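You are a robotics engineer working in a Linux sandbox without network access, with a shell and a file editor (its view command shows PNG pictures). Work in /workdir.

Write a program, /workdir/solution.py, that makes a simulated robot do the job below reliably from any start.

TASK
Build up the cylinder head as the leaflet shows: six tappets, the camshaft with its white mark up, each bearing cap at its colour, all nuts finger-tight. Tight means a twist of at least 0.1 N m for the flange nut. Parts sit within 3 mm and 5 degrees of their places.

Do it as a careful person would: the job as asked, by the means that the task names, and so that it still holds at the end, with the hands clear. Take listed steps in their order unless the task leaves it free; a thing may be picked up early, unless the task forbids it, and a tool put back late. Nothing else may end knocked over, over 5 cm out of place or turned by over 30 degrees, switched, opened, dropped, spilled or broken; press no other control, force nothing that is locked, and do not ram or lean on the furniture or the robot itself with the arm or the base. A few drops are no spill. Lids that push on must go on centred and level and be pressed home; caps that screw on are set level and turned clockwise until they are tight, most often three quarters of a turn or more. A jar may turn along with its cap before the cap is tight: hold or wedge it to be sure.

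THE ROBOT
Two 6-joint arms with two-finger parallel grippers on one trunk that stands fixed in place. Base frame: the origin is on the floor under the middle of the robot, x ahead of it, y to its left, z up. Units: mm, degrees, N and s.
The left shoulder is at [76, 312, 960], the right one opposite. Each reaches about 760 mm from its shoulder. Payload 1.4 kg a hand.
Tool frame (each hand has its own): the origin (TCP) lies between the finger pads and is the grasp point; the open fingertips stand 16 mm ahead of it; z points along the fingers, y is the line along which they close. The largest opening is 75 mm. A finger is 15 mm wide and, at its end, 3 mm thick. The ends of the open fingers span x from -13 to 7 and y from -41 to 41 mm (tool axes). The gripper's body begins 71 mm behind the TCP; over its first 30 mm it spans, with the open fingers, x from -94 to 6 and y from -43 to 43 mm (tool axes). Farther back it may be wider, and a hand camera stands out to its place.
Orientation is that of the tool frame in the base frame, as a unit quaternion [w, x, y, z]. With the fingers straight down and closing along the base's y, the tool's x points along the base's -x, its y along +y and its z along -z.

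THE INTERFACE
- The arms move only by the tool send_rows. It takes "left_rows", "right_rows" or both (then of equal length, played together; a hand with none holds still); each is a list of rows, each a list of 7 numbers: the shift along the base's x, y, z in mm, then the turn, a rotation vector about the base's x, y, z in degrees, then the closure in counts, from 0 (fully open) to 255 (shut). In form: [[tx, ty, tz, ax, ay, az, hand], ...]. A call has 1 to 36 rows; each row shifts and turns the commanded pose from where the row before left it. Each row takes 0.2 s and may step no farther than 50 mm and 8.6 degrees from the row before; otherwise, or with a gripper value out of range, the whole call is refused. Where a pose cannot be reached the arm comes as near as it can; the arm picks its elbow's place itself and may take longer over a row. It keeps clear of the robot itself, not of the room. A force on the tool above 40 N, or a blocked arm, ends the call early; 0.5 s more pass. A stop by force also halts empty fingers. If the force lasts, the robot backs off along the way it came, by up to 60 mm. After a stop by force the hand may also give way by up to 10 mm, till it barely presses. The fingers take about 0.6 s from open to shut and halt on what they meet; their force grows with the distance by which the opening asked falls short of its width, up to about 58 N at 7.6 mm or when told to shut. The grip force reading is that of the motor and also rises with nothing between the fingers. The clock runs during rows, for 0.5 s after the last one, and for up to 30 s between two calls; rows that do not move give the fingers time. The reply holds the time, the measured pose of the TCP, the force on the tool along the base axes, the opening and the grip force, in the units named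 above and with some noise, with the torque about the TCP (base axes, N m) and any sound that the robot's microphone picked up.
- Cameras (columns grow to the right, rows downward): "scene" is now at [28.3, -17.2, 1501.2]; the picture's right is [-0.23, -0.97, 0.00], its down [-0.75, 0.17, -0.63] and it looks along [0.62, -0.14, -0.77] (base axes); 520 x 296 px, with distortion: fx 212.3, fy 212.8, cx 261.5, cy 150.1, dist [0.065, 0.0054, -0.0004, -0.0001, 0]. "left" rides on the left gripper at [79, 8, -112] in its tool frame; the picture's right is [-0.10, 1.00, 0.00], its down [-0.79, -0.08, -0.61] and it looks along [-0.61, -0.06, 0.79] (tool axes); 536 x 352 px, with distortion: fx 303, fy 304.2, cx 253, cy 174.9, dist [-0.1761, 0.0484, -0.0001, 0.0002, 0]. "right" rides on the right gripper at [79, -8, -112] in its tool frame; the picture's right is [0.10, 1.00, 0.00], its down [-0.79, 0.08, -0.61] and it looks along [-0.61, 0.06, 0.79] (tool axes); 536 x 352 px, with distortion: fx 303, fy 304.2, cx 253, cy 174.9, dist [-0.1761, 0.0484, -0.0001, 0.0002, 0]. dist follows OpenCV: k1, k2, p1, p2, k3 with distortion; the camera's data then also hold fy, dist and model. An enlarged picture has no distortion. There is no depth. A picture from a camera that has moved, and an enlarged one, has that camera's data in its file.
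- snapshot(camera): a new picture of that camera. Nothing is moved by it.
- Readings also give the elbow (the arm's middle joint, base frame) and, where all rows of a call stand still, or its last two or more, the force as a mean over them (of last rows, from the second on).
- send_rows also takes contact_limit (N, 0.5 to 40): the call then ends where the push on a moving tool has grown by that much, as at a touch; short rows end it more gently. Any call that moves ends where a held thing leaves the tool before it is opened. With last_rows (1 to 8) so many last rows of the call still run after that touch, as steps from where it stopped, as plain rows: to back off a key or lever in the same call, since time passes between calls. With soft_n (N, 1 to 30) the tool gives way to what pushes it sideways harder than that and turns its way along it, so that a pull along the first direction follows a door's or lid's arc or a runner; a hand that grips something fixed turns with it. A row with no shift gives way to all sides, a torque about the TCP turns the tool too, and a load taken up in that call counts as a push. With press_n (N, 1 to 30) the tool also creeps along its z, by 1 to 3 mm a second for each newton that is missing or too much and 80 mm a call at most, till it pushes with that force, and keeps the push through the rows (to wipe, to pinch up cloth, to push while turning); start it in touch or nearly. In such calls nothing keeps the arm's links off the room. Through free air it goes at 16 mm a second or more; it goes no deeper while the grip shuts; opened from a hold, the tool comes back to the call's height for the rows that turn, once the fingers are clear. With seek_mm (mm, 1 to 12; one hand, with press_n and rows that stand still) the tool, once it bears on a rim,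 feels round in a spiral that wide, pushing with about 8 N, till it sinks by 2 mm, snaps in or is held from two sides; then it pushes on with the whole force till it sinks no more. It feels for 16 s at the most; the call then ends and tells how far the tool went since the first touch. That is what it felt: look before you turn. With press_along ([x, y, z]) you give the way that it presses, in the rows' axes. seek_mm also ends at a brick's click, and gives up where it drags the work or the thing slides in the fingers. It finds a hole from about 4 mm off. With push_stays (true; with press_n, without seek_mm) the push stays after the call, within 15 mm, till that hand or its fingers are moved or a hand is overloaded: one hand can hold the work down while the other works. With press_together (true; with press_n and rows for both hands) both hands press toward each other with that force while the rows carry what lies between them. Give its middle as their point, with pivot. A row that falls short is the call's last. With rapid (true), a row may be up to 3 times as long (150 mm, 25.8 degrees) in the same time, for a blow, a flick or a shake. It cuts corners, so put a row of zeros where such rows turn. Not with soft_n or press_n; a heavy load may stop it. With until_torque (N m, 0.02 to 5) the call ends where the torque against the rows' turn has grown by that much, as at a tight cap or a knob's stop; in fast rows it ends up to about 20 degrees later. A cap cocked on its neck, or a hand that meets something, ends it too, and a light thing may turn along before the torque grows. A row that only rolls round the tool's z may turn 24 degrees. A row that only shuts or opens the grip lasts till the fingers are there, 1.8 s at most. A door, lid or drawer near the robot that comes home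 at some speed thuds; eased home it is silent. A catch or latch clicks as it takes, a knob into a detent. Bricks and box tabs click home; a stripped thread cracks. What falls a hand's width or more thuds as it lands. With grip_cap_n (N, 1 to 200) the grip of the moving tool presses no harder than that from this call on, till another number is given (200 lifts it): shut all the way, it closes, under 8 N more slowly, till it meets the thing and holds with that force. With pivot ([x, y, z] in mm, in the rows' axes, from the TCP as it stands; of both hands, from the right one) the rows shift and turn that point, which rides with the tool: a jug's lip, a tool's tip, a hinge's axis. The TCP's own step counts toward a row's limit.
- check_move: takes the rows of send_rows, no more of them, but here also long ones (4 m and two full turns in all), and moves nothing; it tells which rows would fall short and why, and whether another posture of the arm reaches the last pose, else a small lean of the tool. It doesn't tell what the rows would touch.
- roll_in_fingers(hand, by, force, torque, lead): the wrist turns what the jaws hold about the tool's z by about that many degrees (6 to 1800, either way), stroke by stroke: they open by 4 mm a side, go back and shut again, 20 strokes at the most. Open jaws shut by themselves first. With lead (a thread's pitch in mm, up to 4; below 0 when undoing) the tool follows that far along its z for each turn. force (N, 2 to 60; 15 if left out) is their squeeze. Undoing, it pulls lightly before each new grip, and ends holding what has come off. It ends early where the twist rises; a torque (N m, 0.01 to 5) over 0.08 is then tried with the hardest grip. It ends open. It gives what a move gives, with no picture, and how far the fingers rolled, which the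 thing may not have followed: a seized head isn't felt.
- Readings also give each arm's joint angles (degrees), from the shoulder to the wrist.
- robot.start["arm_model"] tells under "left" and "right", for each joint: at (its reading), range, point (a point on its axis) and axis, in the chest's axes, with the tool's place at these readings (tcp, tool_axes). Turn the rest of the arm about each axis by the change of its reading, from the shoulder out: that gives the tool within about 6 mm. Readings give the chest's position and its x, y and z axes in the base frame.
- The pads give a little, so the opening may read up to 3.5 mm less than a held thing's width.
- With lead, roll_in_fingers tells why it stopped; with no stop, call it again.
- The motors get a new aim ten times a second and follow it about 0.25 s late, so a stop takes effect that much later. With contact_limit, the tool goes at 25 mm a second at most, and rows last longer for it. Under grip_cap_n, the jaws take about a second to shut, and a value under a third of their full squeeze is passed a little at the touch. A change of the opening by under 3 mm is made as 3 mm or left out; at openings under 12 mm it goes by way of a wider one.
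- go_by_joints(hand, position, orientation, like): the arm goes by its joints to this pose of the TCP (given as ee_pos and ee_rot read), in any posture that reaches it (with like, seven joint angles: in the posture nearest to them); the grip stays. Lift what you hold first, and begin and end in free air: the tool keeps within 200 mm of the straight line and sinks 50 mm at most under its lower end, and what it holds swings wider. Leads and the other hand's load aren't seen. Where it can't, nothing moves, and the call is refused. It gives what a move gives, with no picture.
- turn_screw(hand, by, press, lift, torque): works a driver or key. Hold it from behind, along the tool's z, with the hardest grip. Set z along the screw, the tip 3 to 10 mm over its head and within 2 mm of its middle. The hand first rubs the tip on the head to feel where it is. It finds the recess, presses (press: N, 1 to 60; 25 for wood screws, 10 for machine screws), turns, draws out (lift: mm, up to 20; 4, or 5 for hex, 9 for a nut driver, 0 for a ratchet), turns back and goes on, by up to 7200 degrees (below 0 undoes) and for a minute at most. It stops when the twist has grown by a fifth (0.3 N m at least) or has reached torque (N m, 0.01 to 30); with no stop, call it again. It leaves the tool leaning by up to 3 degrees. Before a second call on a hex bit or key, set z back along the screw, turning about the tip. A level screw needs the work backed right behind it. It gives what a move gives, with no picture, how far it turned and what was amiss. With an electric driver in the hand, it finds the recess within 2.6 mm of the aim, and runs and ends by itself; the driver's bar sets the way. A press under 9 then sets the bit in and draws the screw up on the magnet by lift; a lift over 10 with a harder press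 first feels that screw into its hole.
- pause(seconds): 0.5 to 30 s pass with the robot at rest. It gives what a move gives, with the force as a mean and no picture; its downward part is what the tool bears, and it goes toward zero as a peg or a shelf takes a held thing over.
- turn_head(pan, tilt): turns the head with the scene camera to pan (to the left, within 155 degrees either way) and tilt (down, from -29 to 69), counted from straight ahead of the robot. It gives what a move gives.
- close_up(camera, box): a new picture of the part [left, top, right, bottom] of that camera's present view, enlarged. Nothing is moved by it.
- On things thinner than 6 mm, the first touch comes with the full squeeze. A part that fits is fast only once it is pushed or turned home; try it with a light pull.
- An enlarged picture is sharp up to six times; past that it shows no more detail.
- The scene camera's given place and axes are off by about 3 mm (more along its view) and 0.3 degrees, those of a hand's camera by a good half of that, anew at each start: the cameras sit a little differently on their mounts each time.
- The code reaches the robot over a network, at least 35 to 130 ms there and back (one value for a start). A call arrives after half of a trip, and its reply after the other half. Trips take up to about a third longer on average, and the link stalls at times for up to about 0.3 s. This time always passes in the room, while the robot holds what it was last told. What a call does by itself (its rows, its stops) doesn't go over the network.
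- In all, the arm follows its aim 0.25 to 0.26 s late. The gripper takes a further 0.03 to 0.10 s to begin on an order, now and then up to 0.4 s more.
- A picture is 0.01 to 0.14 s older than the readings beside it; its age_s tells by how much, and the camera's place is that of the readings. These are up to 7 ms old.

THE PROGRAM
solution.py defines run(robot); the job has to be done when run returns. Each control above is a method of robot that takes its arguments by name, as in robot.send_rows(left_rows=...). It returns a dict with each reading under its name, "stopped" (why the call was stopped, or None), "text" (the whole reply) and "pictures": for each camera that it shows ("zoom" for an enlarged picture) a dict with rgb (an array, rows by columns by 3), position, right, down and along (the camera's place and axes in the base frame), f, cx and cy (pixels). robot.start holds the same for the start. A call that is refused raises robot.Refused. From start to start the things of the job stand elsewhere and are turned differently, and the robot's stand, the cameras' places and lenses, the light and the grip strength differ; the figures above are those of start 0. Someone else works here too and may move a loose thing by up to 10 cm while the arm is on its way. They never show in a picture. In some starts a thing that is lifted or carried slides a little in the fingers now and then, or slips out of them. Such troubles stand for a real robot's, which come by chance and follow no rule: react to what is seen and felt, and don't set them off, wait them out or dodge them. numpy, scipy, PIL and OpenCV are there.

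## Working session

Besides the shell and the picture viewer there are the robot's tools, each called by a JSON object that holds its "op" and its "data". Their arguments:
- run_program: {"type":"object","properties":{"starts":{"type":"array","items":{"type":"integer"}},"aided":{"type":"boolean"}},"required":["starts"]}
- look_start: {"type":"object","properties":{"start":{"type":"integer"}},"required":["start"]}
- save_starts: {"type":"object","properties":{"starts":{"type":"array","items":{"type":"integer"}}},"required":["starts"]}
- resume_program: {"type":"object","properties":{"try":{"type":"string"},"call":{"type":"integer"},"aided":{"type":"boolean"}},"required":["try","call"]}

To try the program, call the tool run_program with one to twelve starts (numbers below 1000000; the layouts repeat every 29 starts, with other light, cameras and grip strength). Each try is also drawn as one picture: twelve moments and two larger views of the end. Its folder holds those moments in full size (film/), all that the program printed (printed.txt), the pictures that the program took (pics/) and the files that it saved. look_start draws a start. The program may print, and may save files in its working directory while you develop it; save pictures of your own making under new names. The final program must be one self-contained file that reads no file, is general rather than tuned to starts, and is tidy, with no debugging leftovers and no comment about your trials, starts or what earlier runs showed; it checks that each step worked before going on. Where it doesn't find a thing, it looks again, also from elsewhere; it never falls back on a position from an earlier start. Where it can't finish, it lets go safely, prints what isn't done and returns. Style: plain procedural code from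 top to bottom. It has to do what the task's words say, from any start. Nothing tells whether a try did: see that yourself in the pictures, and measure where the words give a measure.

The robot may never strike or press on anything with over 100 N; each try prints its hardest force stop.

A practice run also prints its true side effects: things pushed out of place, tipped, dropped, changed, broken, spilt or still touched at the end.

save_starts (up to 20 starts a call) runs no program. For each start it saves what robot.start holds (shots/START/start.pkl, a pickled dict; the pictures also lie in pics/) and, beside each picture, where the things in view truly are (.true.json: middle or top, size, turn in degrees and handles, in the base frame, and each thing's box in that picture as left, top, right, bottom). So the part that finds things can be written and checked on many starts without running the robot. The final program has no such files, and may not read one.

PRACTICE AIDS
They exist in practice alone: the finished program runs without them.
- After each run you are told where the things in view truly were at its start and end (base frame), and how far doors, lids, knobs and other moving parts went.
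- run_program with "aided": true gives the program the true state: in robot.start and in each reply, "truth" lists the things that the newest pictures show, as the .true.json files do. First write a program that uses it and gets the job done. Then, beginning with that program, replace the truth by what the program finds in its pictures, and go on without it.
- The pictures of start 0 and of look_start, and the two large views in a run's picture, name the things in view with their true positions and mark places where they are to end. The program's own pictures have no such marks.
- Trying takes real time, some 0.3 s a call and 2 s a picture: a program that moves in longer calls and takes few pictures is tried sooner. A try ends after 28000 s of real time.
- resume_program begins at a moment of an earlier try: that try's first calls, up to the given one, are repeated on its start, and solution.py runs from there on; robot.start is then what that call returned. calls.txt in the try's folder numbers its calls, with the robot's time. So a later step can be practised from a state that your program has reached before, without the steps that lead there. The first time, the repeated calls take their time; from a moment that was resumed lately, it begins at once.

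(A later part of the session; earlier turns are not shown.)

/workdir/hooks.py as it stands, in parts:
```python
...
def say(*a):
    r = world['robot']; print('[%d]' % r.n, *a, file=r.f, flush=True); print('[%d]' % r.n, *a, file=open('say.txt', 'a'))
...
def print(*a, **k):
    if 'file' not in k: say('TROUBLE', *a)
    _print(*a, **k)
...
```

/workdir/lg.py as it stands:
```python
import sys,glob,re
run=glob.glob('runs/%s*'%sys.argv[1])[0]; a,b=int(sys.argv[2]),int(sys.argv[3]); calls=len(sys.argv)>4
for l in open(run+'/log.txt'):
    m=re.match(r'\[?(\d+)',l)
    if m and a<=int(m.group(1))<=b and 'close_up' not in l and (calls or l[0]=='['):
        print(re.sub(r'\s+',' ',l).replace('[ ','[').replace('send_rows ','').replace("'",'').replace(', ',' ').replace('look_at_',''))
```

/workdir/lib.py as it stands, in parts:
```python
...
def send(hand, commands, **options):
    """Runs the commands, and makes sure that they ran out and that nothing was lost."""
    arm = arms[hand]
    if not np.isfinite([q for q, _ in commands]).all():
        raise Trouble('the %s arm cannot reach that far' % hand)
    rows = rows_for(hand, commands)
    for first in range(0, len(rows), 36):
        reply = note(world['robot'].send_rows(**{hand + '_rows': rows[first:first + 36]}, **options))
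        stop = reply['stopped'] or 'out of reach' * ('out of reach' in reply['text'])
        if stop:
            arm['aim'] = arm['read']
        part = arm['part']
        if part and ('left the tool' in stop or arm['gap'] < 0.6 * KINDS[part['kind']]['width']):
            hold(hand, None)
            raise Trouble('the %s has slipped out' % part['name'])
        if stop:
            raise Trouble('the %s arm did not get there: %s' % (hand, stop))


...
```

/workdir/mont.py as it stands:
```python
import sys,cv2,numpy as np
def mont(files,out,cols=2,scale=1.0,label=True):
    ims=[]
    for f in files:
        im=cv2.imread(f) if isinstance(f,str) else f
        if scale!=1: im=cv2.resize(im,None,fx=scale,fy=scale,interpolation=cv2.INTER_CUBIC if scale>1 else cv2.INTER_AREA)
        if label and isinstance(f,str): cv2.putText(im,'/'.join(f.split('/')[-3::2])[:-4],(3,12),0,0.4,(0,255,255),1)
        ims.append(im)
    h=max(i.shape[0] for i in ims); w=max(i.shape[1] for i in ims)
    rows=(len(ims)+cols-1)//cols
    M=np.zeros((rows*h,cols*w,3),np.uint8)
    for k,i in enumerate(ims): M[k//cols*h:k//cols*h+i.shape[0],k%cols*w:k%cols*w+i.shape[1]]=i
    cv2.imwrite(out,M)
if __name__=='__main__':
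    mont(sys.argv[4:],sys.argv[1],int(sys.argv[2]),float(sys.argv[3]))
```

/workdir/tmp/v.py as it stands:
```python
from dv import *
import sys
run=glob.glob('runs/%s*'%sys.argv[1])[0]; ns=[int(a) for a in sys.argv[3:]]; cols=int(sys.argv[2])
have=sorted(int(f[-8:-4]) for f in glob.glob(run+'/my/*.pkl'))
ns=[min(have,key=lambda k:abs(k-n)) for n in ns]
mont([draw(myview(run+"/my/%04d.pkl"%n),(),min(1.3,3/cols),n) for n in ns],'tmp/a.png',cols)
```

View /workdir/tmp/a.png

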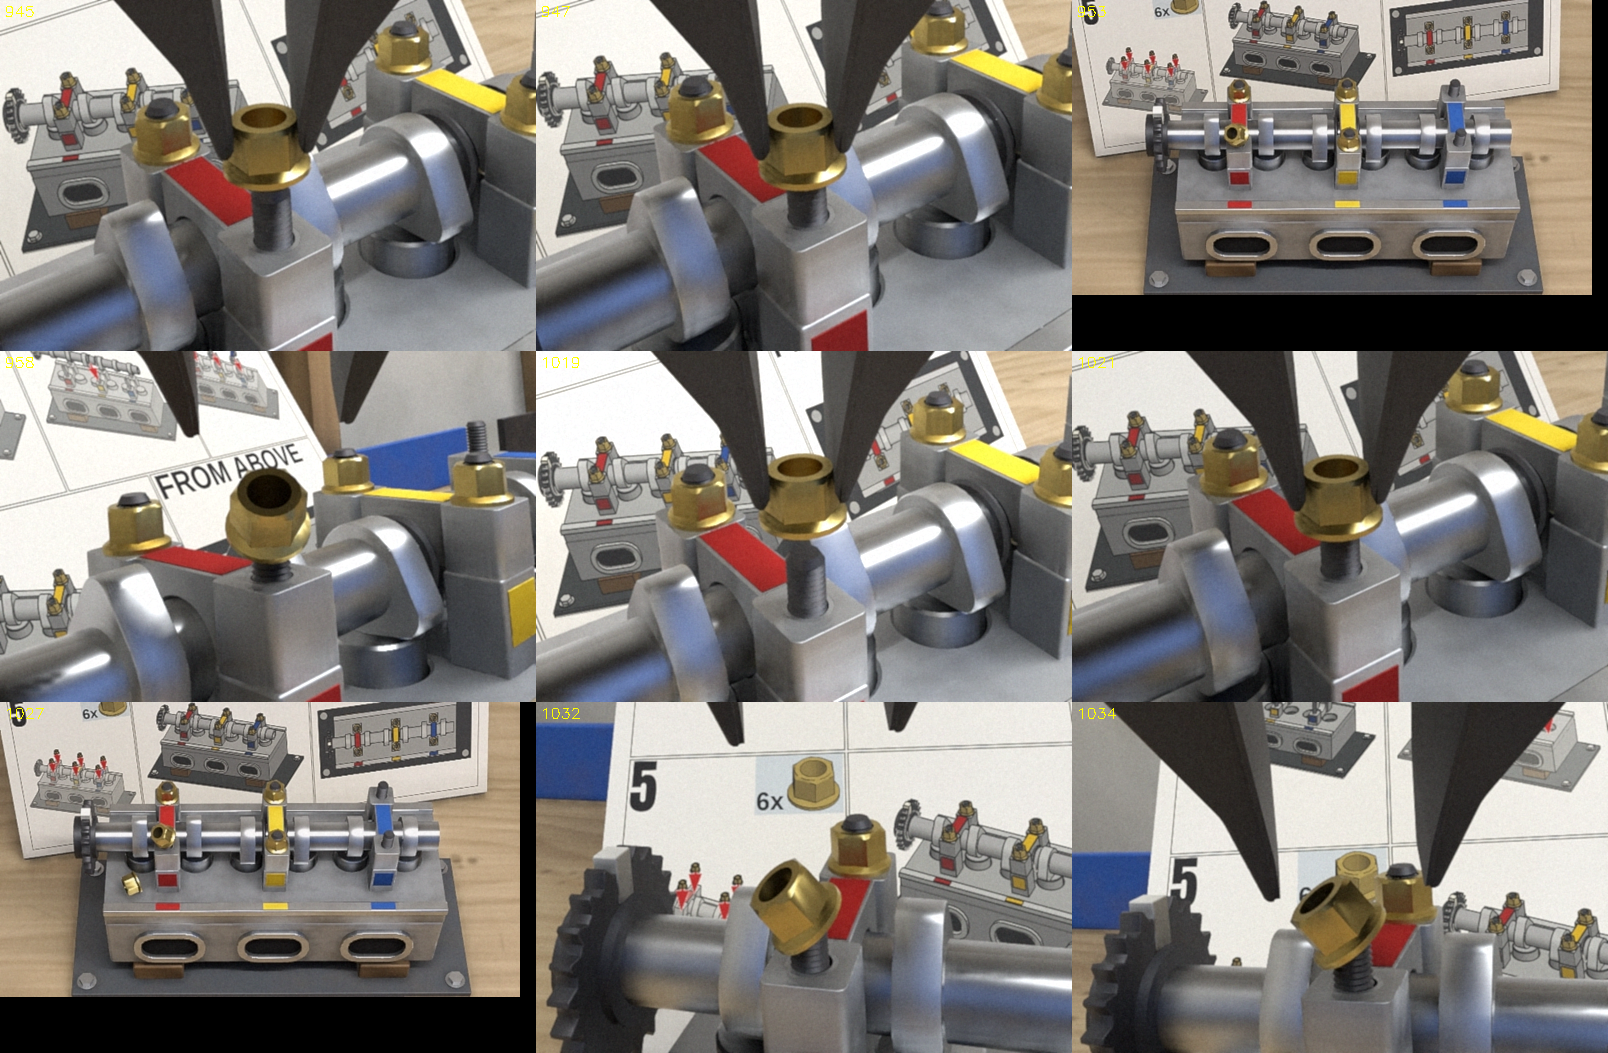

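```bash
cd /workdir && cat > tmp/nd.py <<'E'
import glob,re,sys
import numpy as np
rows=[]
for run in sorted(glob.glob('runs/0[34]*_start*')):
    try: L=open(run+'/say.txt').read().split('\n')
    except: continue
    step=None;last=None;nw=0;pend=None
    for l in L:
        w=l.split()
        if len(w)<2: continue
        if w[1]=='STEP': step=w[2]
        if step!='nut': continue
        nums=lambda s:[float(x) for x in re.findall(r'-?\d+\.?\d*(?:e-?\d+)?',s)]
        if w[1]=='land': nw=0
        if w[1]=='work_in': nw+=1
        if w[1]=='look_at_work': last=nums(l.split('look_at_work')[1])
        if w[1]=='put_down': pend=None
        if w[1]=='let_go' and last and len(last)>3: pend=(run[5:],w[0],last[3],nw); last=None
        if w[1]=='nut_height' and pend: rows.append(pend+(float(w[2]),)); pend=None
z=np.array([r[2] for r in rows]); print(len(rows))
for a,b in ((50,52),(52,53),(53,54),(54,55),(55,55.5),(55.5,56),(56,60)):
    s=[r for r in rows if a<=r[2]<b]; print(a,b,len(s),'work_in',sum(r[3]>0 for r in s),[ (r[0],r[1],r[4]) for r in s if not 50.3<r[4]<52.5])
E
./py tmp/nd.py; C=250 N=40 ./py lg.py 048_start189 1314 1334 | cut -c1-260
```

```text
144
50 52 67 work_in 61 []
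52 53 5 work_in 0 []
53 54 6 work_in 1 []
54 55 26 work_in 1 []
55 55.5 27 work_in 0 []
55.5 56 11 work_in 0 [('041_start148', '[531]', 43.6), ('048_start189', '[1023]', 59.8)]
56 60 0 work_in 0 []
[1316] sight right 0 0.48 [0. -0. 0. 0. -0. -0.] chi 0.0 q [13. 39. 80. 18. 70. -17.] 
[1316] nut_height 43.8 
[1322] newly_at [23.77 -79.87 44.91 -0.22 1.26 -39.41] 
[1322] STEP nut (-24 -80) 2604.4 
[1323] route none RESCUE 
[1323] TROUBLE At the nut: no hand can bring the nut to its place 
[1324] newly_at None 
[1331] recognise {camshaft: [] cap: [] tappet: [] nut: []} [112. 4. 11.] 
[1332] lie_of nut 1332 [-39. 107. 0.] 0.56 99 
[1333] lie_of nut 1333 [-10. 41. 0.] 0.07 0 
[1333] find_fallen nut 8 [(0.076 [-39.0 107.0 10.0]) (0.074 [-39.0 107.0 10.0]) (0.071 [-38.0 107.0 10.0]) (0.066 [-38.0 107.0 10.0])] [array([-30. 109. 8.])] 
[1333] route none RESCUE 
[1333] TROUBLE At the nut: no hand can bring the nut to its place 
[1334] newly_at None 
```

```bash
cd /workdir && cat src/5b_parts.py
```

```text
def corners(solid, margin=0):
    x, y, a, b, r, bottom, top = solid
    return list(itertools.product((x - a - r - margin, x + a + r + margin), (y - b - r - margin, y + b + r + margin), (bottom, top + margin)))


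def grid_of(xs, ys, z):
    return np.stack(np.meshgrid(xs, ys, [z], indexing='ij'), -1)[:, :, 0]


def bar(view, T, solids):
    for solid in solids:
        blot(view, apply(T, corners(solid, 2.5)))


def bar_known(view):
    """Bars all that is known to stand about, but for the head."""
    for name in {'leaflet', 'cradle'} & set(world['fixtures']):
        bar(view, *world['fixtures'][name])
    for part in world['parts']:
        bar(view, *bulk(part))
    return view


def is_barred(view, point):
    return sample(view['barred'], project(view, point)[None, None]).any()


def behind_head(point, eye):
    return not len(in_sight(np.array([point]), eye, [(-54, -128, TABLE, 54, 128, 0)]))


def find_leaflet():
    """Finds the leaflet by the pale border of its sheet."""
    view = take('scene', (220, 0, 20), 1000)
    bar(view, np.eye(4), HEAD_SOLIDS)
    white, grid = view['rgb'].min(2), grid_of(np.arange(90, 330, 3), np.arange(-300, 300, 3), TABLE)
    up = (LEAFLET[0] - LEAFLET[1]) / 304
    pairs = [((0, y, 0) + 5 * up, (-9, y, 0)) for y in range(-200, 201, 25)]
    pairs += [(k * up + (0, 204 * s, 0), k * up + (0, 220 * s, 0)) for k in range(10, 280, 30) for s in (-1, 1)]
    guesses = []
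    for yaw in range(-24, 25, 3):
        inside, outside = (np.array([sample(white, project(view, grid + apply(spin(2, yaw), point))) for point in side]) for side in zip(*pairs))
        score = np.clip(inside - outside, -0.1, 0.15).mean(0)
        guesses.append((score.max(), shift(grid.reshape(-1, 3)[score.argmax()]) @ spin(2, yaw)))
    T, _, support = fit([view], leaflet_model, max(guesses, key=lambda guess: guess[0])[1], spread(9, 9, 1, 0.3, 0.3, 3), blurs=(8, 5, 3, 2))
    if support > 0.4:
        world['fixtures']['leaflet'] = (T, LEAFLET_SOLIDS)


FRONT_EDGE = -282
TABLE_GRID = grid_of(np.arange(FRONT_EDGE, 340, 1.5), np.arange(-580, 580, 1.5), TABLE + 10)


def mapped(view, image, grid):
    """An image of a view at the points of a grid, and which of them it shows."""
    uv = project(view, grid)
    inside = (uv > 1).all(2) & (uv < np.array(view['barred'].shape[::-1]) - 2).all(2)
    return sample(image, uv), inside & (apply(inv(view['pose']), grid)[..., 2] > 60) & (sample(view['barred'], uv) == 0)


def table_map(view):
    """A view of the table as from above: the log of its colours over those of the wood round about."""
    colours, inside = mapped(view, view['rgb'], TABLE_GRID)
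    colours[~inside] = np.median(colours[inside], 0) if inside.any() else 0
    wood = cv2.medianBlur((colours * 255).astype(np.uint8), 61) / np.float32(255)
    return np.log((colours + 0.03) / (wood + 0.03)) * inside[..., None]


def peaks(score, least, apart, grid=TABLE_GRID):
    """Places on a grid where a score is highest round about."""
    tops = (score == cv2.dilate(score, np.ones((apart, apart)))) & (score > least)
    return sorted(zip(score[tops], grid[tops]), key=lambda peak: -peak[0])[:12]


def standing(view, point, height):
    """Where a thing stands whose point at this height shows at a point of the table grid."""
    eye = view['pose'][:3, 3]
    return shift(eye + (point - eye) * (TABLE + height - eye[2]) / (point[2] - eye[2]) - (0, 0, height))


def hints(view):
    """Guesses at parts, by colour: the score, the name, and poses to try."""
    r, g, b = np.moveaxis(table_map(view), -1, 0)
    steel = np.clip((b - r) / 0.25, 0, 1)
    brass = np.clip(np.maximum(g - b - 0.1, -(r + g) / 2 - 0.5) / 0.4, 0, 1) * (b - r < 0.3)
    blurred = lambda image, mm: cv2.GaussianBlur(image, (0, 0), mm / 1.5)
    found = [(score, 'tappet', [standing(view, at, 15)]) for score, at in peaks(blurred(steel, 7), 0.25, 15)]
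    found += [(score, 'nut', [standing(view, at, 6) @ spin(2, turn) for turn in (0, 20, 40)]) for score, at in peaks(blurred(brass, 4), 0.2, 11)]
    marks = {'red': np.minimum(r - g - 0.4, r - b - 0.2), 'yellow': np.minimum(g - b - 0.5, g + 0.1), 'blue': b - r - 0.9}
    for colour, lead in marks.items():
        for score, at in peaks(blurred(np.clip(lead / 0.3, 0, 1), 4), 0.3, 31):
            found.append((score, colour + ' cap', [standing(view, at, 18) @ spin(2, turn) for turn in range(0, 180, 12)]))
    shaft = np.zeros((165, 165), np.float32)
    shaft[76:89] = 1 / (13 * 165)
    shaft[62:68] = shaft[97:103] = -0.5 / (12 * 165)
    small = cv2.resize(steel, None, fx=1 / 3, fy=1 / 3, interpolation=cv2.INTER_AREA)
    best = (0,)
    for turn in range(0, 180, 4):
        kernel = cv2.resize(cv2.warpAffine(shaft, cv2.getRotationMatrix2D((82, 82), turn, 1), shaft.shape), (55, 55), interpolation=cv2.INTER_AREA)
        score = cv2.filter2D(small, -1, 9 * kernel, borderType=cv2.BORDER_CONSTANT)
        i, j = np.unravel_index(score.argmax(), score.shape)
        best = max(best, (score.max(), turn, 3 * i, 3 * j))
    if best[0] > 0.3:
        T = standing(view, TABLE_GRID[best[2] + 1, best[3] + 1], 38) @ shift(0, 0, 35)
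        found.append((best[0], 'camshaft', [T @ spin(2, best[1] + end) @ shift(0, -14, 0) for end in (0, 180)]))
    return found


def level_at(points):
    """The height of the deck, the plate or the table at these places."""
    x, y = np.abs(points[..., 0]), np.abs(points[..., 1])
    return np.where((x < 54) & (y < 128), 0, np.where((x < 70) & (y < 160), PLATE, TABLE))


def changes(view, first):
    """Guesses at fallen parts, by where a view shows edges that the first one from there did not."""
    now, then = (cv2.morphologyEx(each['smooth'], cv2.MORPH_GRADIENT, np.ones((3, 3))).max(2) for each in (view, first))
    view, ground = bar_known(dict(view, barred=0 * view['barred'])), TABLE_GRID.copy()
    ground[..., 2] = level_at(ground) + 10
    fresh = np.maximum(now - cv2.dilate(then, np.ones((3, 3))), 0) * (view['barred'] == 0)
    score, inside = mapped(view, cv2.GaussianBlur(fresh, (0, 0), 5), ground)
    return [(score, at, view, first) for score, at in peaks(score * inside, 0.008, 21, ground) if not behind_head(at, view['pose'][:3, 3])]


def support_in(view, model, T):
    return fit([view], model, T, 1e-6 * np.eye(6), blurs=(1,))[2]


def misses_at(kind, T):
    """How often a hand has failed to find or to grip a part there."""
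    return sum(np.linalg.norm((apply(tool, PADS) - middle(kind, T))[:2]) < 14 for _, tool in world['failures'])


def lie_of(kind, view, at, within):
    """The likeliest pose of a small part that lies somehow on a level face near a point of it, and its support."""
    model, fits = KINDS[kind]['model'], []
    for rest in rests(kind):
        start = shift(at) @ rest
        doubt = spread(within, within, 2, 3, 3, 10, about=start) + spread(0, 0, 0, 0, 0, 20 * (kind == 'nut'))
        fits += [fit([view], model, start, doubt, T, (4, 2.5, 1.5, 1)) for T in likely_places(view, model, start, within, 2)]
    shown = [len(outline_in(view, model, T)[0]) / len(model(apply(inv(T), view['pose'][:3, 3]))) for T, _, _ in fits]
    return max([(T, support * min(1, 1.4 * share)) for (T, _, support), share in zip(fits, shown)], key=lambda result: result[1], default=(None, 0))


def end_for_end(view, T, expected):
    """A tappet's pose T or its reverse. Where an end shows, the closed one looks even and the hollow one has a pin in a ring of shade."""
    eye = apply(inv(T), view['pose'][:3, 3])
    end, reverse = 24 * (eye[2] > 12), T[:3, 2] @ expected[:3, 2] < 0
    if abs(eye[2] - 12) - 12 > 0.25 * np.linalg.norm(eye):
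        rings = np.array([project(view, apply(T, arc((0, 0, end), radius, 24)[:, :3])) for radius in (1.5, 5, 7, 9)])
        shade = np.log(sample(view['rgb'], rings).mean(2) + 0.03)
        hollow = np.median(np.abs(shade[0] - shade[1])) > 0.35
        if hollow or shade.std() < 0.2:
            reverse = hollow == (end > 0)
    return T @ shift(0, 0, 24) @ spin(0, 180) if reverse else T


def missing():
    """The names of the parts that the job needs and that are not accounted for."""
    return list(Counter(name for name, _ in STEPS) - Counter(part['name'] for part in world['parts']))


def find_fallen(name, guesses):
    """Adds a part that lies in any way at one of the guesses: a score, a point, a view and, if there is one, an earlier view."""
    kind, tried, found = kind_of(name), [], []
    model = KINDS[kind]['model']
    for _, at, view, first in sorted(guesses, key=lambda guess: -guess[0]):
        if len(tried) == 5 or is_barred(bar_known(view), at) or any(np.linalg.norm(at - other) < 15 for other in tried):
            continue
        tried.append(at)
        T, support = lie_of(kind, bar_known(take(view['camera'], at, 130)), (*at[:2], level_at(at)), 26 if kind == 'cap' else 12)
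        if support > (0.36 if first else 0.48) and T[0, 3] > FRONT_EDGE + 10 and misses_at(kind, T) < 3:
            gain = support_in(view, model, T) - support_in(first, model, T) if first else 1
            if gain > 0.12:
                found.append((support + gain, T))
    if found:
        world['parts'].append(dict(name=name, kind=kind, pose=max(found, key=lambda result: result[0])[1], state='loose'))


def recognise(views):
    """Adds the parts that the views show standing on the table, large ones first, none within another. Returns the guesses."""
    for view in views:
        bar(view, np.eye(4), HEAD_SOLIDS)
    guesses, wanted = [(*hint, view) for view in views for hint in hints(bar_known(view))], missing()
    for _, name, tries, view in sorted(guesses, key=lambda guess: (list(KINDS).index(kind_of(guess[1])), -guess[0])):
        kind = kind_of(name)
        if is_barred(view, middle(kind, tries[0])) or name not in (wanted if kind in ROUND else missing()):
            continue
        model, within = KINDS[kind]['model'], 25 if kind == 'camshaft' else 5
        fits = [fit([view], model, T, spread(within, within, 0.5, 0.3, 0.3, KINDS[kind]['askew'] or 0.01), likely)
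                for T in tries for likely in likely_places(view, model, T, within, 2)]
        T, _, support = max(fits, key=lambda result: result[2], default=(None, None, 0))
        if support > 0.42 and T[0, 3] > FRONT_EDGE + 8 and misses_at(kind, T) < 3 and clearance(T[None, None, :3, 3], obstacles())[0] > 5:
            world['parts'].append(dict(name=name, kind=kind, pose=T, state='loose'))
            if kind == 'camshaft':
                world['fixtures']['cradle'] = (shift(*T[:2, 3], TABLE) @ spin(2, heading(T)), CRADLE_SOLIDS)
            for other in views:
                bar_known(other)
    return guesses


def survey():
    """Looks over the table with the scene camera and lists the loose parts anew."""
    world['parts'] = fitted()
    if not any(part['kind'] == 'camshaft' for part in world['parts']):
        world['fixtures'].pop('cradle', None)
    find_leaflet()
    views = [take('scene', (x, y, TABLE), 600) for x in (-140, 160) for y in (-300, 0, 300)]
    recognise(views)
    firsts = world.setdefault('first views', views)
    for name in missing():
        if name != 'camshaft':
            find_fallen(name, [guess for pair in zip(views, firsts) for guess in changes(*pair)])


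def view_of_head():
    return take('scene', (0, 10, 10), 340)


def past_posts(view):
    """A view from the robot's side with the near posts and studs barred."""
    view = dict(view, barred=0 * view['barred'])
    for solid in HEAD_SOLIDS:
        if solid[0] == -STUD_X:
            blot(view, corners(solid, 0.7))
    return view


def newly_at(name, place, before, after):
    """The part that has come to a place on the head between two views, if there is one."""
    kind = kind_of(name)
    model, seat, mouth = (KINDS[kind][key] for key in ('model', 'seat', 'mouth'))
    if kind == 'tappet':
        model, before, after = tappet_top_model, past_posts(before), past_posts(after)
    doubt = spread(1, 2, 2, 1, 5, 1) if kind == 'camshaft' else spread(0.5, 0.5, 2, 2, 4, 20 if kind == 'nut' else 1)
    fits = [fit([after], model, shift(*place, z) @ turn, doubt) for z in np.arange(seat, mouth + 3, 2)
            for turn in (turns_of(kind) if kind == 'nut' else [np.eye(4)])]
    for T, _, support in sorted(fits, key=lambda result: -result[2]):
        if T[2, 3] > seat - 4 and support > max(0.42, support_in(before, model, T) + 0.12):
            return dict(name=name, kind=kind, pose=T, state='loose', place=place)
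```

```bash
cd /workdir && cat dv.py | head -50; C=400 N=60 ./py dig.py 048_start180 | cut -c1-420 | sed -n 8,16p; grep -h "slipped" runs/04[1-9]*/say.txt | wc -l;  grep "slipped" runs/0[34]*/say.txt
```

```text
import sys; sys.path.insert(0,'/workdir')
import lib; from lib import *
import json,pickle,glob
from mont import mont
np.set_printoptions(precision=2,suppress=True,linewidth=200)
def finish(v):
    v['rgb']=np.asarray(v['rgb'],'f4')/255; v['smooth']=cv2.GaussianBlur(np.sqrt(v['rgb']),(0,0),.7); H,W=v['rgb'].shape[:2]
    v['barred']=np.unpackbits(v['barred'])[:H*W].reshape(H,W) if 'barred' in v else np.zeros((H,W),'u1'); return v
def oldview(f):
    j=json.load(open(f+'.json')); return finish(dict(camera='scene',f=j['f'],centre=np.array([j['cx'],j['cy']]),rgb=cv2.imread(f+'.png')[:,:,::-1],pose=camera_in_base(j)))
def myview(f): return finish(pickle.load(open(f,'rb')))
def draw(v,items=(),sc=1.5,text=None,crop=None):
    im=cv2.resize((v['rgb'][:,:,::-1]*255).astype('u1'),None,fx=sc,fy=sc,interpolation=cv2.INTER_CUBIC); pts=[]
    for k,(model,T) in enumerate(items):
        uv=outline_in(v,model,T)[1] if callable(model) else project(v,apply(T,model)); pts.append(uv)
        for u in uv: cv2.circle(im,tuple(np.clip((u+.5)*sc*16-8,-1e6,1e6).astype(int)),14,[(0,255,0),(255,0,255),(0,0,255),(255,255,0)][k%4],-1,cv2.LINE_AA,4)
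    if crop: im=cv2.getRectSubPix(im,crop,tuple(((pts[0].max(0)+pts[0].min(0))/2*sc).astype(float)))
    if v['camera']!='scene': im=im[::-1,::-1].copy()
    if text is not None: cv2.putText(im,str(text),(4,16),0,.5,(0,255,255),1)
    return im
def truths(s):
    T={}
    for c in ['scene','left','right']:
        for t in json.load(open(f'/workdir/shots/{s%29}/pics/000_{c}.true.json'))['things']: T[(t['name'],tuple(t['centre']))]=t
    return list(T.values())
def bundle(items,make,g,doubt,stages=((2.5,1.5),(1.5,1),(1,),(1,),(1,)),reg=.05,fixed=()):
    """items: list of [views,start,T]; make(g,item)->model. Refines the params g."""
    keys=[k for k in g if k not in fixed]
    for blurs in stages:
        N=np.eye(len(keys))*reg; rhs=np.zeros(len(keys)); sups=[]
        for it in items:
            model=make(g,it); it[2],cov,sup=fit(it[0],model,it[1],doubt,it[2],blurs); T=it[2]; sups.append(sup); A=[];B=[];b=[];blur=blurs[-1]
            for v in it[0]:
                M=inv(v['pose'])@T; eye=inv(M)[:3,3]; E=model(eye); pts,uv,n=outline_in(v,model,T)
                if len(pts)<4: continue
                idx=np.abs(E[None,:,:3]-pts[:,None]).sum(2).argmin(1); dP=[]
                for k in keys:
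                    E2=make({**g,k:g[k]+1e-4},it)(eye); dP.append((E2[idx,:3]-pts)/1e-4 if len(E2)==len(E) else 0*pts)
                off,w=edges_near(v,uv,n,int(2*blur+1.5)); vo=w*np.exp(-.5*(off/blur)**2); r=off[np.arange(len(off)),vo.argmax(1)]; sw=np.sqrt(vo.max(1))[:,None]/blur
                seen=apply(M,pts); sl=np.c_[n,-(n*seen[:,:2]).sum(1)/seen[:,2]]*v['f']/seen[:,2:]@M[:3,:3]
                A.append(np.c_[sl,np.radians(np.cross(pts,sl))]*sw); B.append(np.einsum('kij,ij->ik',np.clip(dP,-50,50),sl)*sw); b.append(r*sw[:,0])
            if not A: continue
            L=np.linalg.cholesky(inv(doubt)).T
            A=np.vstack(A+[L]);B=np.vstack(B+[np.zeros((6,len(keys)))]);b=np.concatenate(b+[-L@six(inv(it[1])@T)]); Q=np.linalg.qr(A)[0]; B=B-Q@(Q.T@B); N+=B.T@B; rhs+=B.T@b
        for k,x in zip(keys,np.linalg.solve(N,rhs)): g[k]+=x
    print({k:round(float(x),2) for k,x in g.items()},'support',np.round(sups,2))
    return g
world.update(parts=[],fixtures={},misses=[],failures=[])
def view7(n):
    v=pickle.load(open('/workdir/runs/007_start16/my/%03d.pkl'%n,'rb'))
[261] tappet [103. 215.] -> [0. -100.] left az -10 tilt 50 via [-117. 101.] cost 38 cpu 3 D
[285] tappet [-113. 100.] -> [0. -100.] right az 20 tilt 45 cost 32 >az70 s7 Lw | z-12.5
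[332] camshaft [-217. -164.] -> [0. 0.] left az -95 tilt 20 cost 25 >az0 s7 !![350]At the camshaft: the camshaft has slipped out | None
[364] camshaft [-120. -167.] -> [0. 0.] left az -100 tilt 20 cost 28 >az0 s7 Lww >az0 s7 Lww >az0 s7 Lww >az0 s7 Lww !![519]At the camshaft: the camshaft does not go in D | None
[539] !![539]At the camshaft: no hand can bring the camshaft to its place | None
[547] !![547]At the camshaft: no hand can bring the camshaft to its place | None
[555] !![555]At the camshaft: no hand can bring the camshaft to its place | None
[563] !![563]At the camshaft: no hand can bring the camshaft to its place | None
[571] !![571]At the camshaft: no hand can bring the camshaft to its place | None
7
runs/031_start65/say.txt:[355] TROUBLE At the tappet: the tappet has slipped out
runs/032_start66/say.txt:[180] TROUBLE At the tappet: the tappet has slipped out
runs/032_start71/say.txt:[196] TROUBLE At the tappet: the tappet has slipped out
runs/032_start71/say.txt:[227] TROUBLE At the tappet: the tappet has slipped out
runs/032_start71/say.txt:[258] TROUBLE At the tappet: the tappet has slipped out
runs/032_start71/say.txt:[439] TROUBLE At the tappet: the tappet has slipped out
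runs/041_start156/say.txt:[203] TROUBLE At the tappet: the tappet has slipped out
runs/041_start156/say.txt:[313] TROUBLE At the tappet: the tappet has slipped out
runs/048_start177/say.txt:[357] TROUBLE At the tappet: the tappet has slipped out
runs/048_start180/say.txt:[350] TROUBLE At the camshaft: the camshaft has slipped out
runs/048_start181/say.txt:[179] TROUBLE At the tappet: the tappet has slipped out
runs/048_start183/say.txt:[255] TROUBLE At the tappet: the tappet has slipped out
runs/048_start183/say.txt:[1000] TROUBLE At the nut: the nut has slipped out
```

```bash
cd /workdir && C=250 N=120 ./py lg.py 048_start180 336 415 | grep -v "nudge\|lead" | cut -c1-200
```

```text
[337] look_at True 0.69 [-215.29 -146.05 -54.27] lean 0 
[340] look_at True 0.64 [-214.91 -145.58 -54.53] lean 0 
[344] settle 1.18 [-216.19 -121.6 -44.89] 
[345] set_fingers 21.7 
[348] load 0.48 [-37.61 -0.11 24.92] 
[348] pick [-2.78 44.06 9.3 111.17 104.2 -2.61] 
[348] attitude_for az 0 sink 7 
[350] TROUBLE At the camshaft: the camshaft has slipped out 
[351] set_fingers 14.0 
[357] newly_at None 
[364] recognise {camshaft: [[-120 -167]] cap: [[-61 -255] [43 -226] [170 -395]] tappet: [] nut: [[-49 353] [-118 242] [-193 204] [-169 65] [-225 167] [-232 218] [-198 -252]]} [167. -101. 9.] 
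[364] route ===== camshaft [-120. -167.] -> [0. 0.] left az -100 tilt 20 via None cost 28 
[369] look_at True 0.34 [-107.48 -138.23 -60.33] lean 5 
[372] look_at True 0.37 [-109. -147.45 -67.01] lean 4 
[376] settle 2.11 [-107.01 -127.26 -55.34] 
[379] look_at True 0.41 [-108.41 -151.5 -67.45] lean 5 
[383] settle 1.55 [-109.09 -129.08 -58.46] 
[384] set_fingers 21.7 
[387] load 0.35 [-41.01 -0.83 23.51] 
[387] pick [-3.18 46.27 9.18 110.42 105.51 2.62] 
[387] attitude_for az 0 sink 7 
[392] load 0.46 [-38.52 -0.62 21.29] 
[392] sight left 18 0.71 [2.2 0. 3.4 -0.2 -0.4 -0.1] chi 18.6 q [30. 47. 53. 47. 87. -59.] 
[392] work 0.71 [4.37 -1.58 88.92 -2.26 -1.99 -0.4 ] 
[395] load 0.46 [-38.17 -0.64 21.56] 
[395] sight left 8 0.68 [0. -0.5 0.8 -0.1 -0.1 0.1] chi 4.3 q [30. 48. 57. 43. 89. -58.] 
[395] work 0.68 [4.51 1.19 61.26 -1.03 -2.08 0.38] 
[399] settle 0.83 [1.14 -0.26 39.8 -0.76 -0.07 -0.24] 
[401] load 0.46 [-38.15 -0.56 21.53] 
[401] sight left 0 0.66 [0.1 -0.3 -0.5 0. -0. -0.1] chi 2.0 q [30. 50. 58. 42. 88. -58.] 
[401] work 0.66 [1.25 -0.49 39.36 -0.68 0.1 -0.23] 
[401] align True 
[402] land [0.95 -0.28 35.87 -0.54 0.36 -0.23] [0.03 -1.86 -2.24 -4.35 0.43 -0.41] 
[404] load 0.47 [-38.13 -0.53 21.49] 
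[404] sight left 0 0.68 [0.1 -0.4 0.5 -0. -0.1 -0. ] chi 6.9 q [30. 51. 58. 42. 88. -58.] 
[404] work 0.68 [1.04 -0.63 36.43 -0.59 -0.01 -0.26] 
[405] work_in [2.17 0.41 29.69 -0.09 -0.2 -0.05] [0.19 -0.66 -0.67 -3.21 0.6 -0.19] 
[407] load 0.46 [-38.15 -0.5 21.49] 
[407] sight left 0 0.65 [-0.2 -1.2 1.3 -0.1 -0.1 -0.1] chi 18.3 q [31. 51. 58. 41. 88. -58.] 
[407] work 0.65 [1.91 -0.86 31.13 -0.2 -0.18 -0.15] 
[408] work_in [1.46 -0.36 30.06 0.06 -0.57 -0.26] [-0.02 0.34 -0.94 -1.6 0.33 -0.02] 
[410] load 0.46 [-38.22 -0.44 21.43] 
[410] sight left 0 0.69 [0.4 -0.4 1. -0. -0.2 -0.1] chi 4.5 q [31. 51. 59. 41. 89. -59.] 
[410] work 0.69 [1.82 -0.86 31.17 0.05 -0.78 -0.27] 
[411] attitude_for az 0 sink 7 
```

```bash
cd /workdir && ./py tmp/v.py 048_start180 3 339 347 358 361 368 378 386 391 406; C=330 N=70 ./py lg.py 048_start180 345 351 c | grep -v '^\['; ls runs/048_start180/my | awk -F. '$1>=356 && $1<=365' | tr '\n' ' '
```

```text
345 {left_rows: 1 grip_cap_n: 200} t 566.1 ([350.7 -133.2 797.3] [0.1 1.1 -0.6] [-0.04 0.06 0.18] 21.7 55.3 [60 46 0 88 16 94 -38]) [] 
346 {left_rows: 8} t 568.3 ([352.7 -133.5 825.6] [-0.7 1.1 -8.1] [0.11 -0.05 0.06] 21.7 54.9 [60 43 0 86 20 94 -38]) [] 
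349 {left_rows: 4} t 570.3 ([356.5 -138.9 866.4] [1.0 -1.3 -7.5] [0.07 -0.02 0.0] 21.7 55.1 [60 40 0 82 25 94 -38]) [] 
350 {left_rows: 17} t 572.5 ([494.9 -91.6 994.1] [-0.1 0.2 0.5] [0.01 -0.01 0.02] 0.0 39.2 [45 39 0 59 37 90 -48]) [stopped in row 4 (left hand): the held thing left the tool; the commanded pose is now the measured one] 
351 {left_rows: 1} t 573.5 ([494.9 -91.7 994.1] [-1.2 -0.1 1.2] [0.02 -0.01 -0.01] 14.0 0.0 [45 39 0 59 37 90 -48]) [] 
0357.pkl 0358.pkl 0359.pkl 0360.pkl 0361.pkl 0362.pkl 0363.pkl 0364.pkl 
```

View /workdir/tmp/a.png

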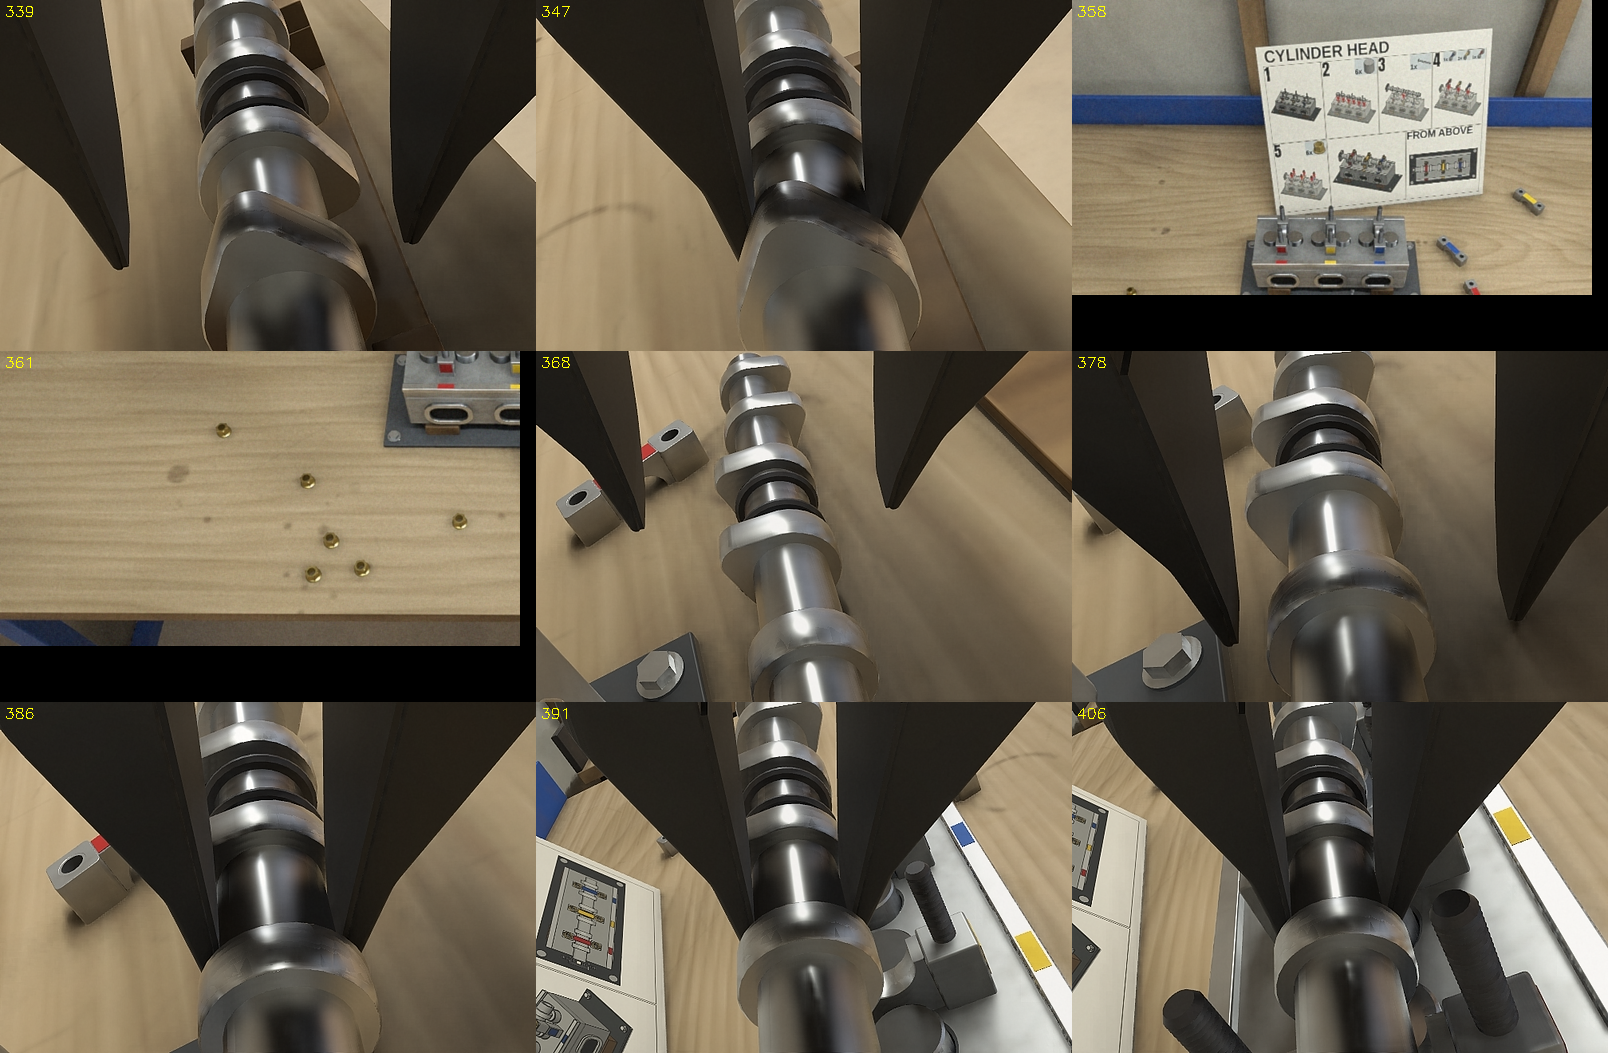

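```bash
cd /workdir && for f in runs/0[34]*/say.txt; do d=$(dirname $f); for n in $(grep "slipped" $f | sed 's/\[\([0-9]*\)\].*/\1/'); do echo $d; grep -E "^($((n-1))|$n) " $d/log.txt | sed 's/send_rows//; s/\[[^]]*\], \[[^]]*\], \([0-9.]*, [0-9.]*, \[\)/\1/' | cut -c1-170; done; done
```

```text
runs/031_start65
354 close_up {'camera': 'right', 'box': [181, 98, 323, 192]} t None 
355  {'right_rows': 35} t 600.5 ([372.6, -65.5, 824.6], 0.0, 30.4, [43, 42, 0, 84, 56, 95, -42]) ['stopped in row 5 (right hand): the held thing left the tool; the comman
runs/032_start66
179  {'left_rows': 4} t 263.9 ([387.2, -60.5, 869.3], 24.9, 32.6, [51, 26, 0, 108, 3, 102, 13]) []
180  {'left_rows': 4} t 265.5 ([353.6, -56.0, 782.8], 6.4, 0.0, [55, 34, 0, 118, -13, 107, 18]) ['stopped in row 4 (left hand): the held thing left the tool; the commande
runs/032_start71
195  {'left_rows': 1, 'grip_cap_n': 40} t 261.0 ([336.6, 31.3, 772.7], 23.1, 33.1, [42, 40, 0, 100, 36, 95, 45]) []
196  {'left_rows': 5} t 262.5 ([333.1, 33.9, 791.7], 0.0, 25.5, [42, 37, 0, 98, 40, 95, 45]) ['stopped in row 4 (left hand): the held thing left the tool; the commanded p
runs/032_start71
226  {'left_rows': 1, 'grip_cap_n': 40} t 302.4 ([336.9, 27.8, 774.3], 22.0, 34.2, [42, 40, 0, 98, 37, 94, 44]) []
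227  {'left_rows': 5} t 303.6 ([333.5, 30.0, 790.6], 0.0, 26.8, [42, 39, 0, 96, 41, 94, 44]) ['stopped in row 3 (left hand): the held thing left the tool; the commanded p
runs/032_start71
257  {'left_rows': 1, 'grip_cap_n': 40} t 348.0 ([335.3, 20.7, 773.5], 22.8, 36.8, [43, 41, 0, 97, 37, 94, 45]) []
258  {'left_rows': 5} t 349.2 ([331.9, 23.8, 793.8], 0.0, 24.4, [43, 38, 0, 96, 41, 94, 45]) ['stopped in row 3 (left hand): the held thing left the tool; the commanded p
runs/032_start71
438  {'left_rows': 2} t 691.9 ([350.4, 2.7, 832.2], 17.8, 0.1, [43, 30, 0, 102, 31, 73, -42]) []
439  {'left_rows': 15} t 692.5 ([348.8, 4.4, 831.8], 0.0, 36.7, [43, 30, 0, 102, 32, 73, -42]) ['stopped in row 1 (left hand): the held thing left the tool; the commanded
runs/041_start156
202  {'left_rows': 6} t 322.1 ([541.4, 74.6, 919.6], 24.7, 35.6, [24, 30, 0, 90, 16, 83, -6]) []
203  {'left_rows': 19} t 326.6 ([314.2, -157.8, 813.7], 0.0, 42.4, [62, 39, 0, 101, -4, 96, 8]) ['stopped in row 18 (left hand): the held thing left the tool; the command
runs/041_start156
312  {'left_rows': 1} t 518.9 ([669.9, 62.4, 795.6], 24.7, 33.2, [21, 64, 0, 63, 0, 89, -1]) []
313  {'left_rows': 25} t 522.9 ([324.7, -151.3, 957.4], 0.0, 15.1, [54, 23, 0, 97, 9, 67, -16]) ['heard: thud', 'stopped in row 16 (left hand): the held thing left the to
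runs/048_start177
356  {'left_rows': 1, 'grip_cap_n': 40} t 592.1 ([768.6, 242.0, 781.6], 24.6, 37.2, [5, 81, 0, 38, 2, 94, 6]) []
357  {'left_rows': 5} t 594.2 ([768.4, 242.3, 808.4], 0.0, 36.4, [5, 78, 0, 38, 5, 94, 6]) ['stopped in row 5 (left hand): the held thing left the tool; the commanded pos
runs/048_start180
349  {'left_rows': 4} t 570.3 ([356.5, -138.9, 866.4], 21.7, 55.1, [60, 40, 0, 82, 25, 94, -38]) []
350  {'left_rows': 17} t 572.5 ([494.9, -91.6, 994.1], 0.0, 39.2, [45, 39, 0, 59, 37, 90, -48]) ['stopped in row 4 (left hand): the held thing left the tool; the commande
runs/048_start181
178  {'left_rows': 1, 'grip_cap_n': 40} t 260.7 ([672.9, 140.3, 773.7], 24.5, 36.3, [15, 63, 0, 69, -2, 94, 7]) []
179  {'left_rows': 5} t 262.4 ([672.5, 139.6, 798.6], 5.2, 0.0, [15, 60, 0, 68, 2, 94, 7]) ['stopped in row 5 (left hand): the held thing left the tool; the commanded pos
runs/048_start183
254  {'left_rows': 9} t 405.7 ([522.2, 153.1, 987.3], 24.7, 34.2, [12, 37, 0, 56, 67, 62, -52]) []
255  {'left_rows': 17} t 409.8 ([261.7, -58.0, 805.5], 0.0, 15.3, [54, 30, 0, 111, 19, 63, -50]) ['stopped in row 16 (left hand): the held thing left the tool; the comman
runs/048_start183
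999  {'right_rows': 1, 'grip_cap_n': 40} t 2052.1 ([253.9, 65.0, 761.7], 14.4, 36.9, [61, 38, 0, 108, 15, 84, -17]) []
1000  {'right_rows': 5} t 2053.9 ([253.1, 63.4, 791.9], 0.0, 44.5, [61, 34, 0, 106, 21, 84, -17]) ['stopped in row 5 (right hand): the held thing left the tool; the comma
```

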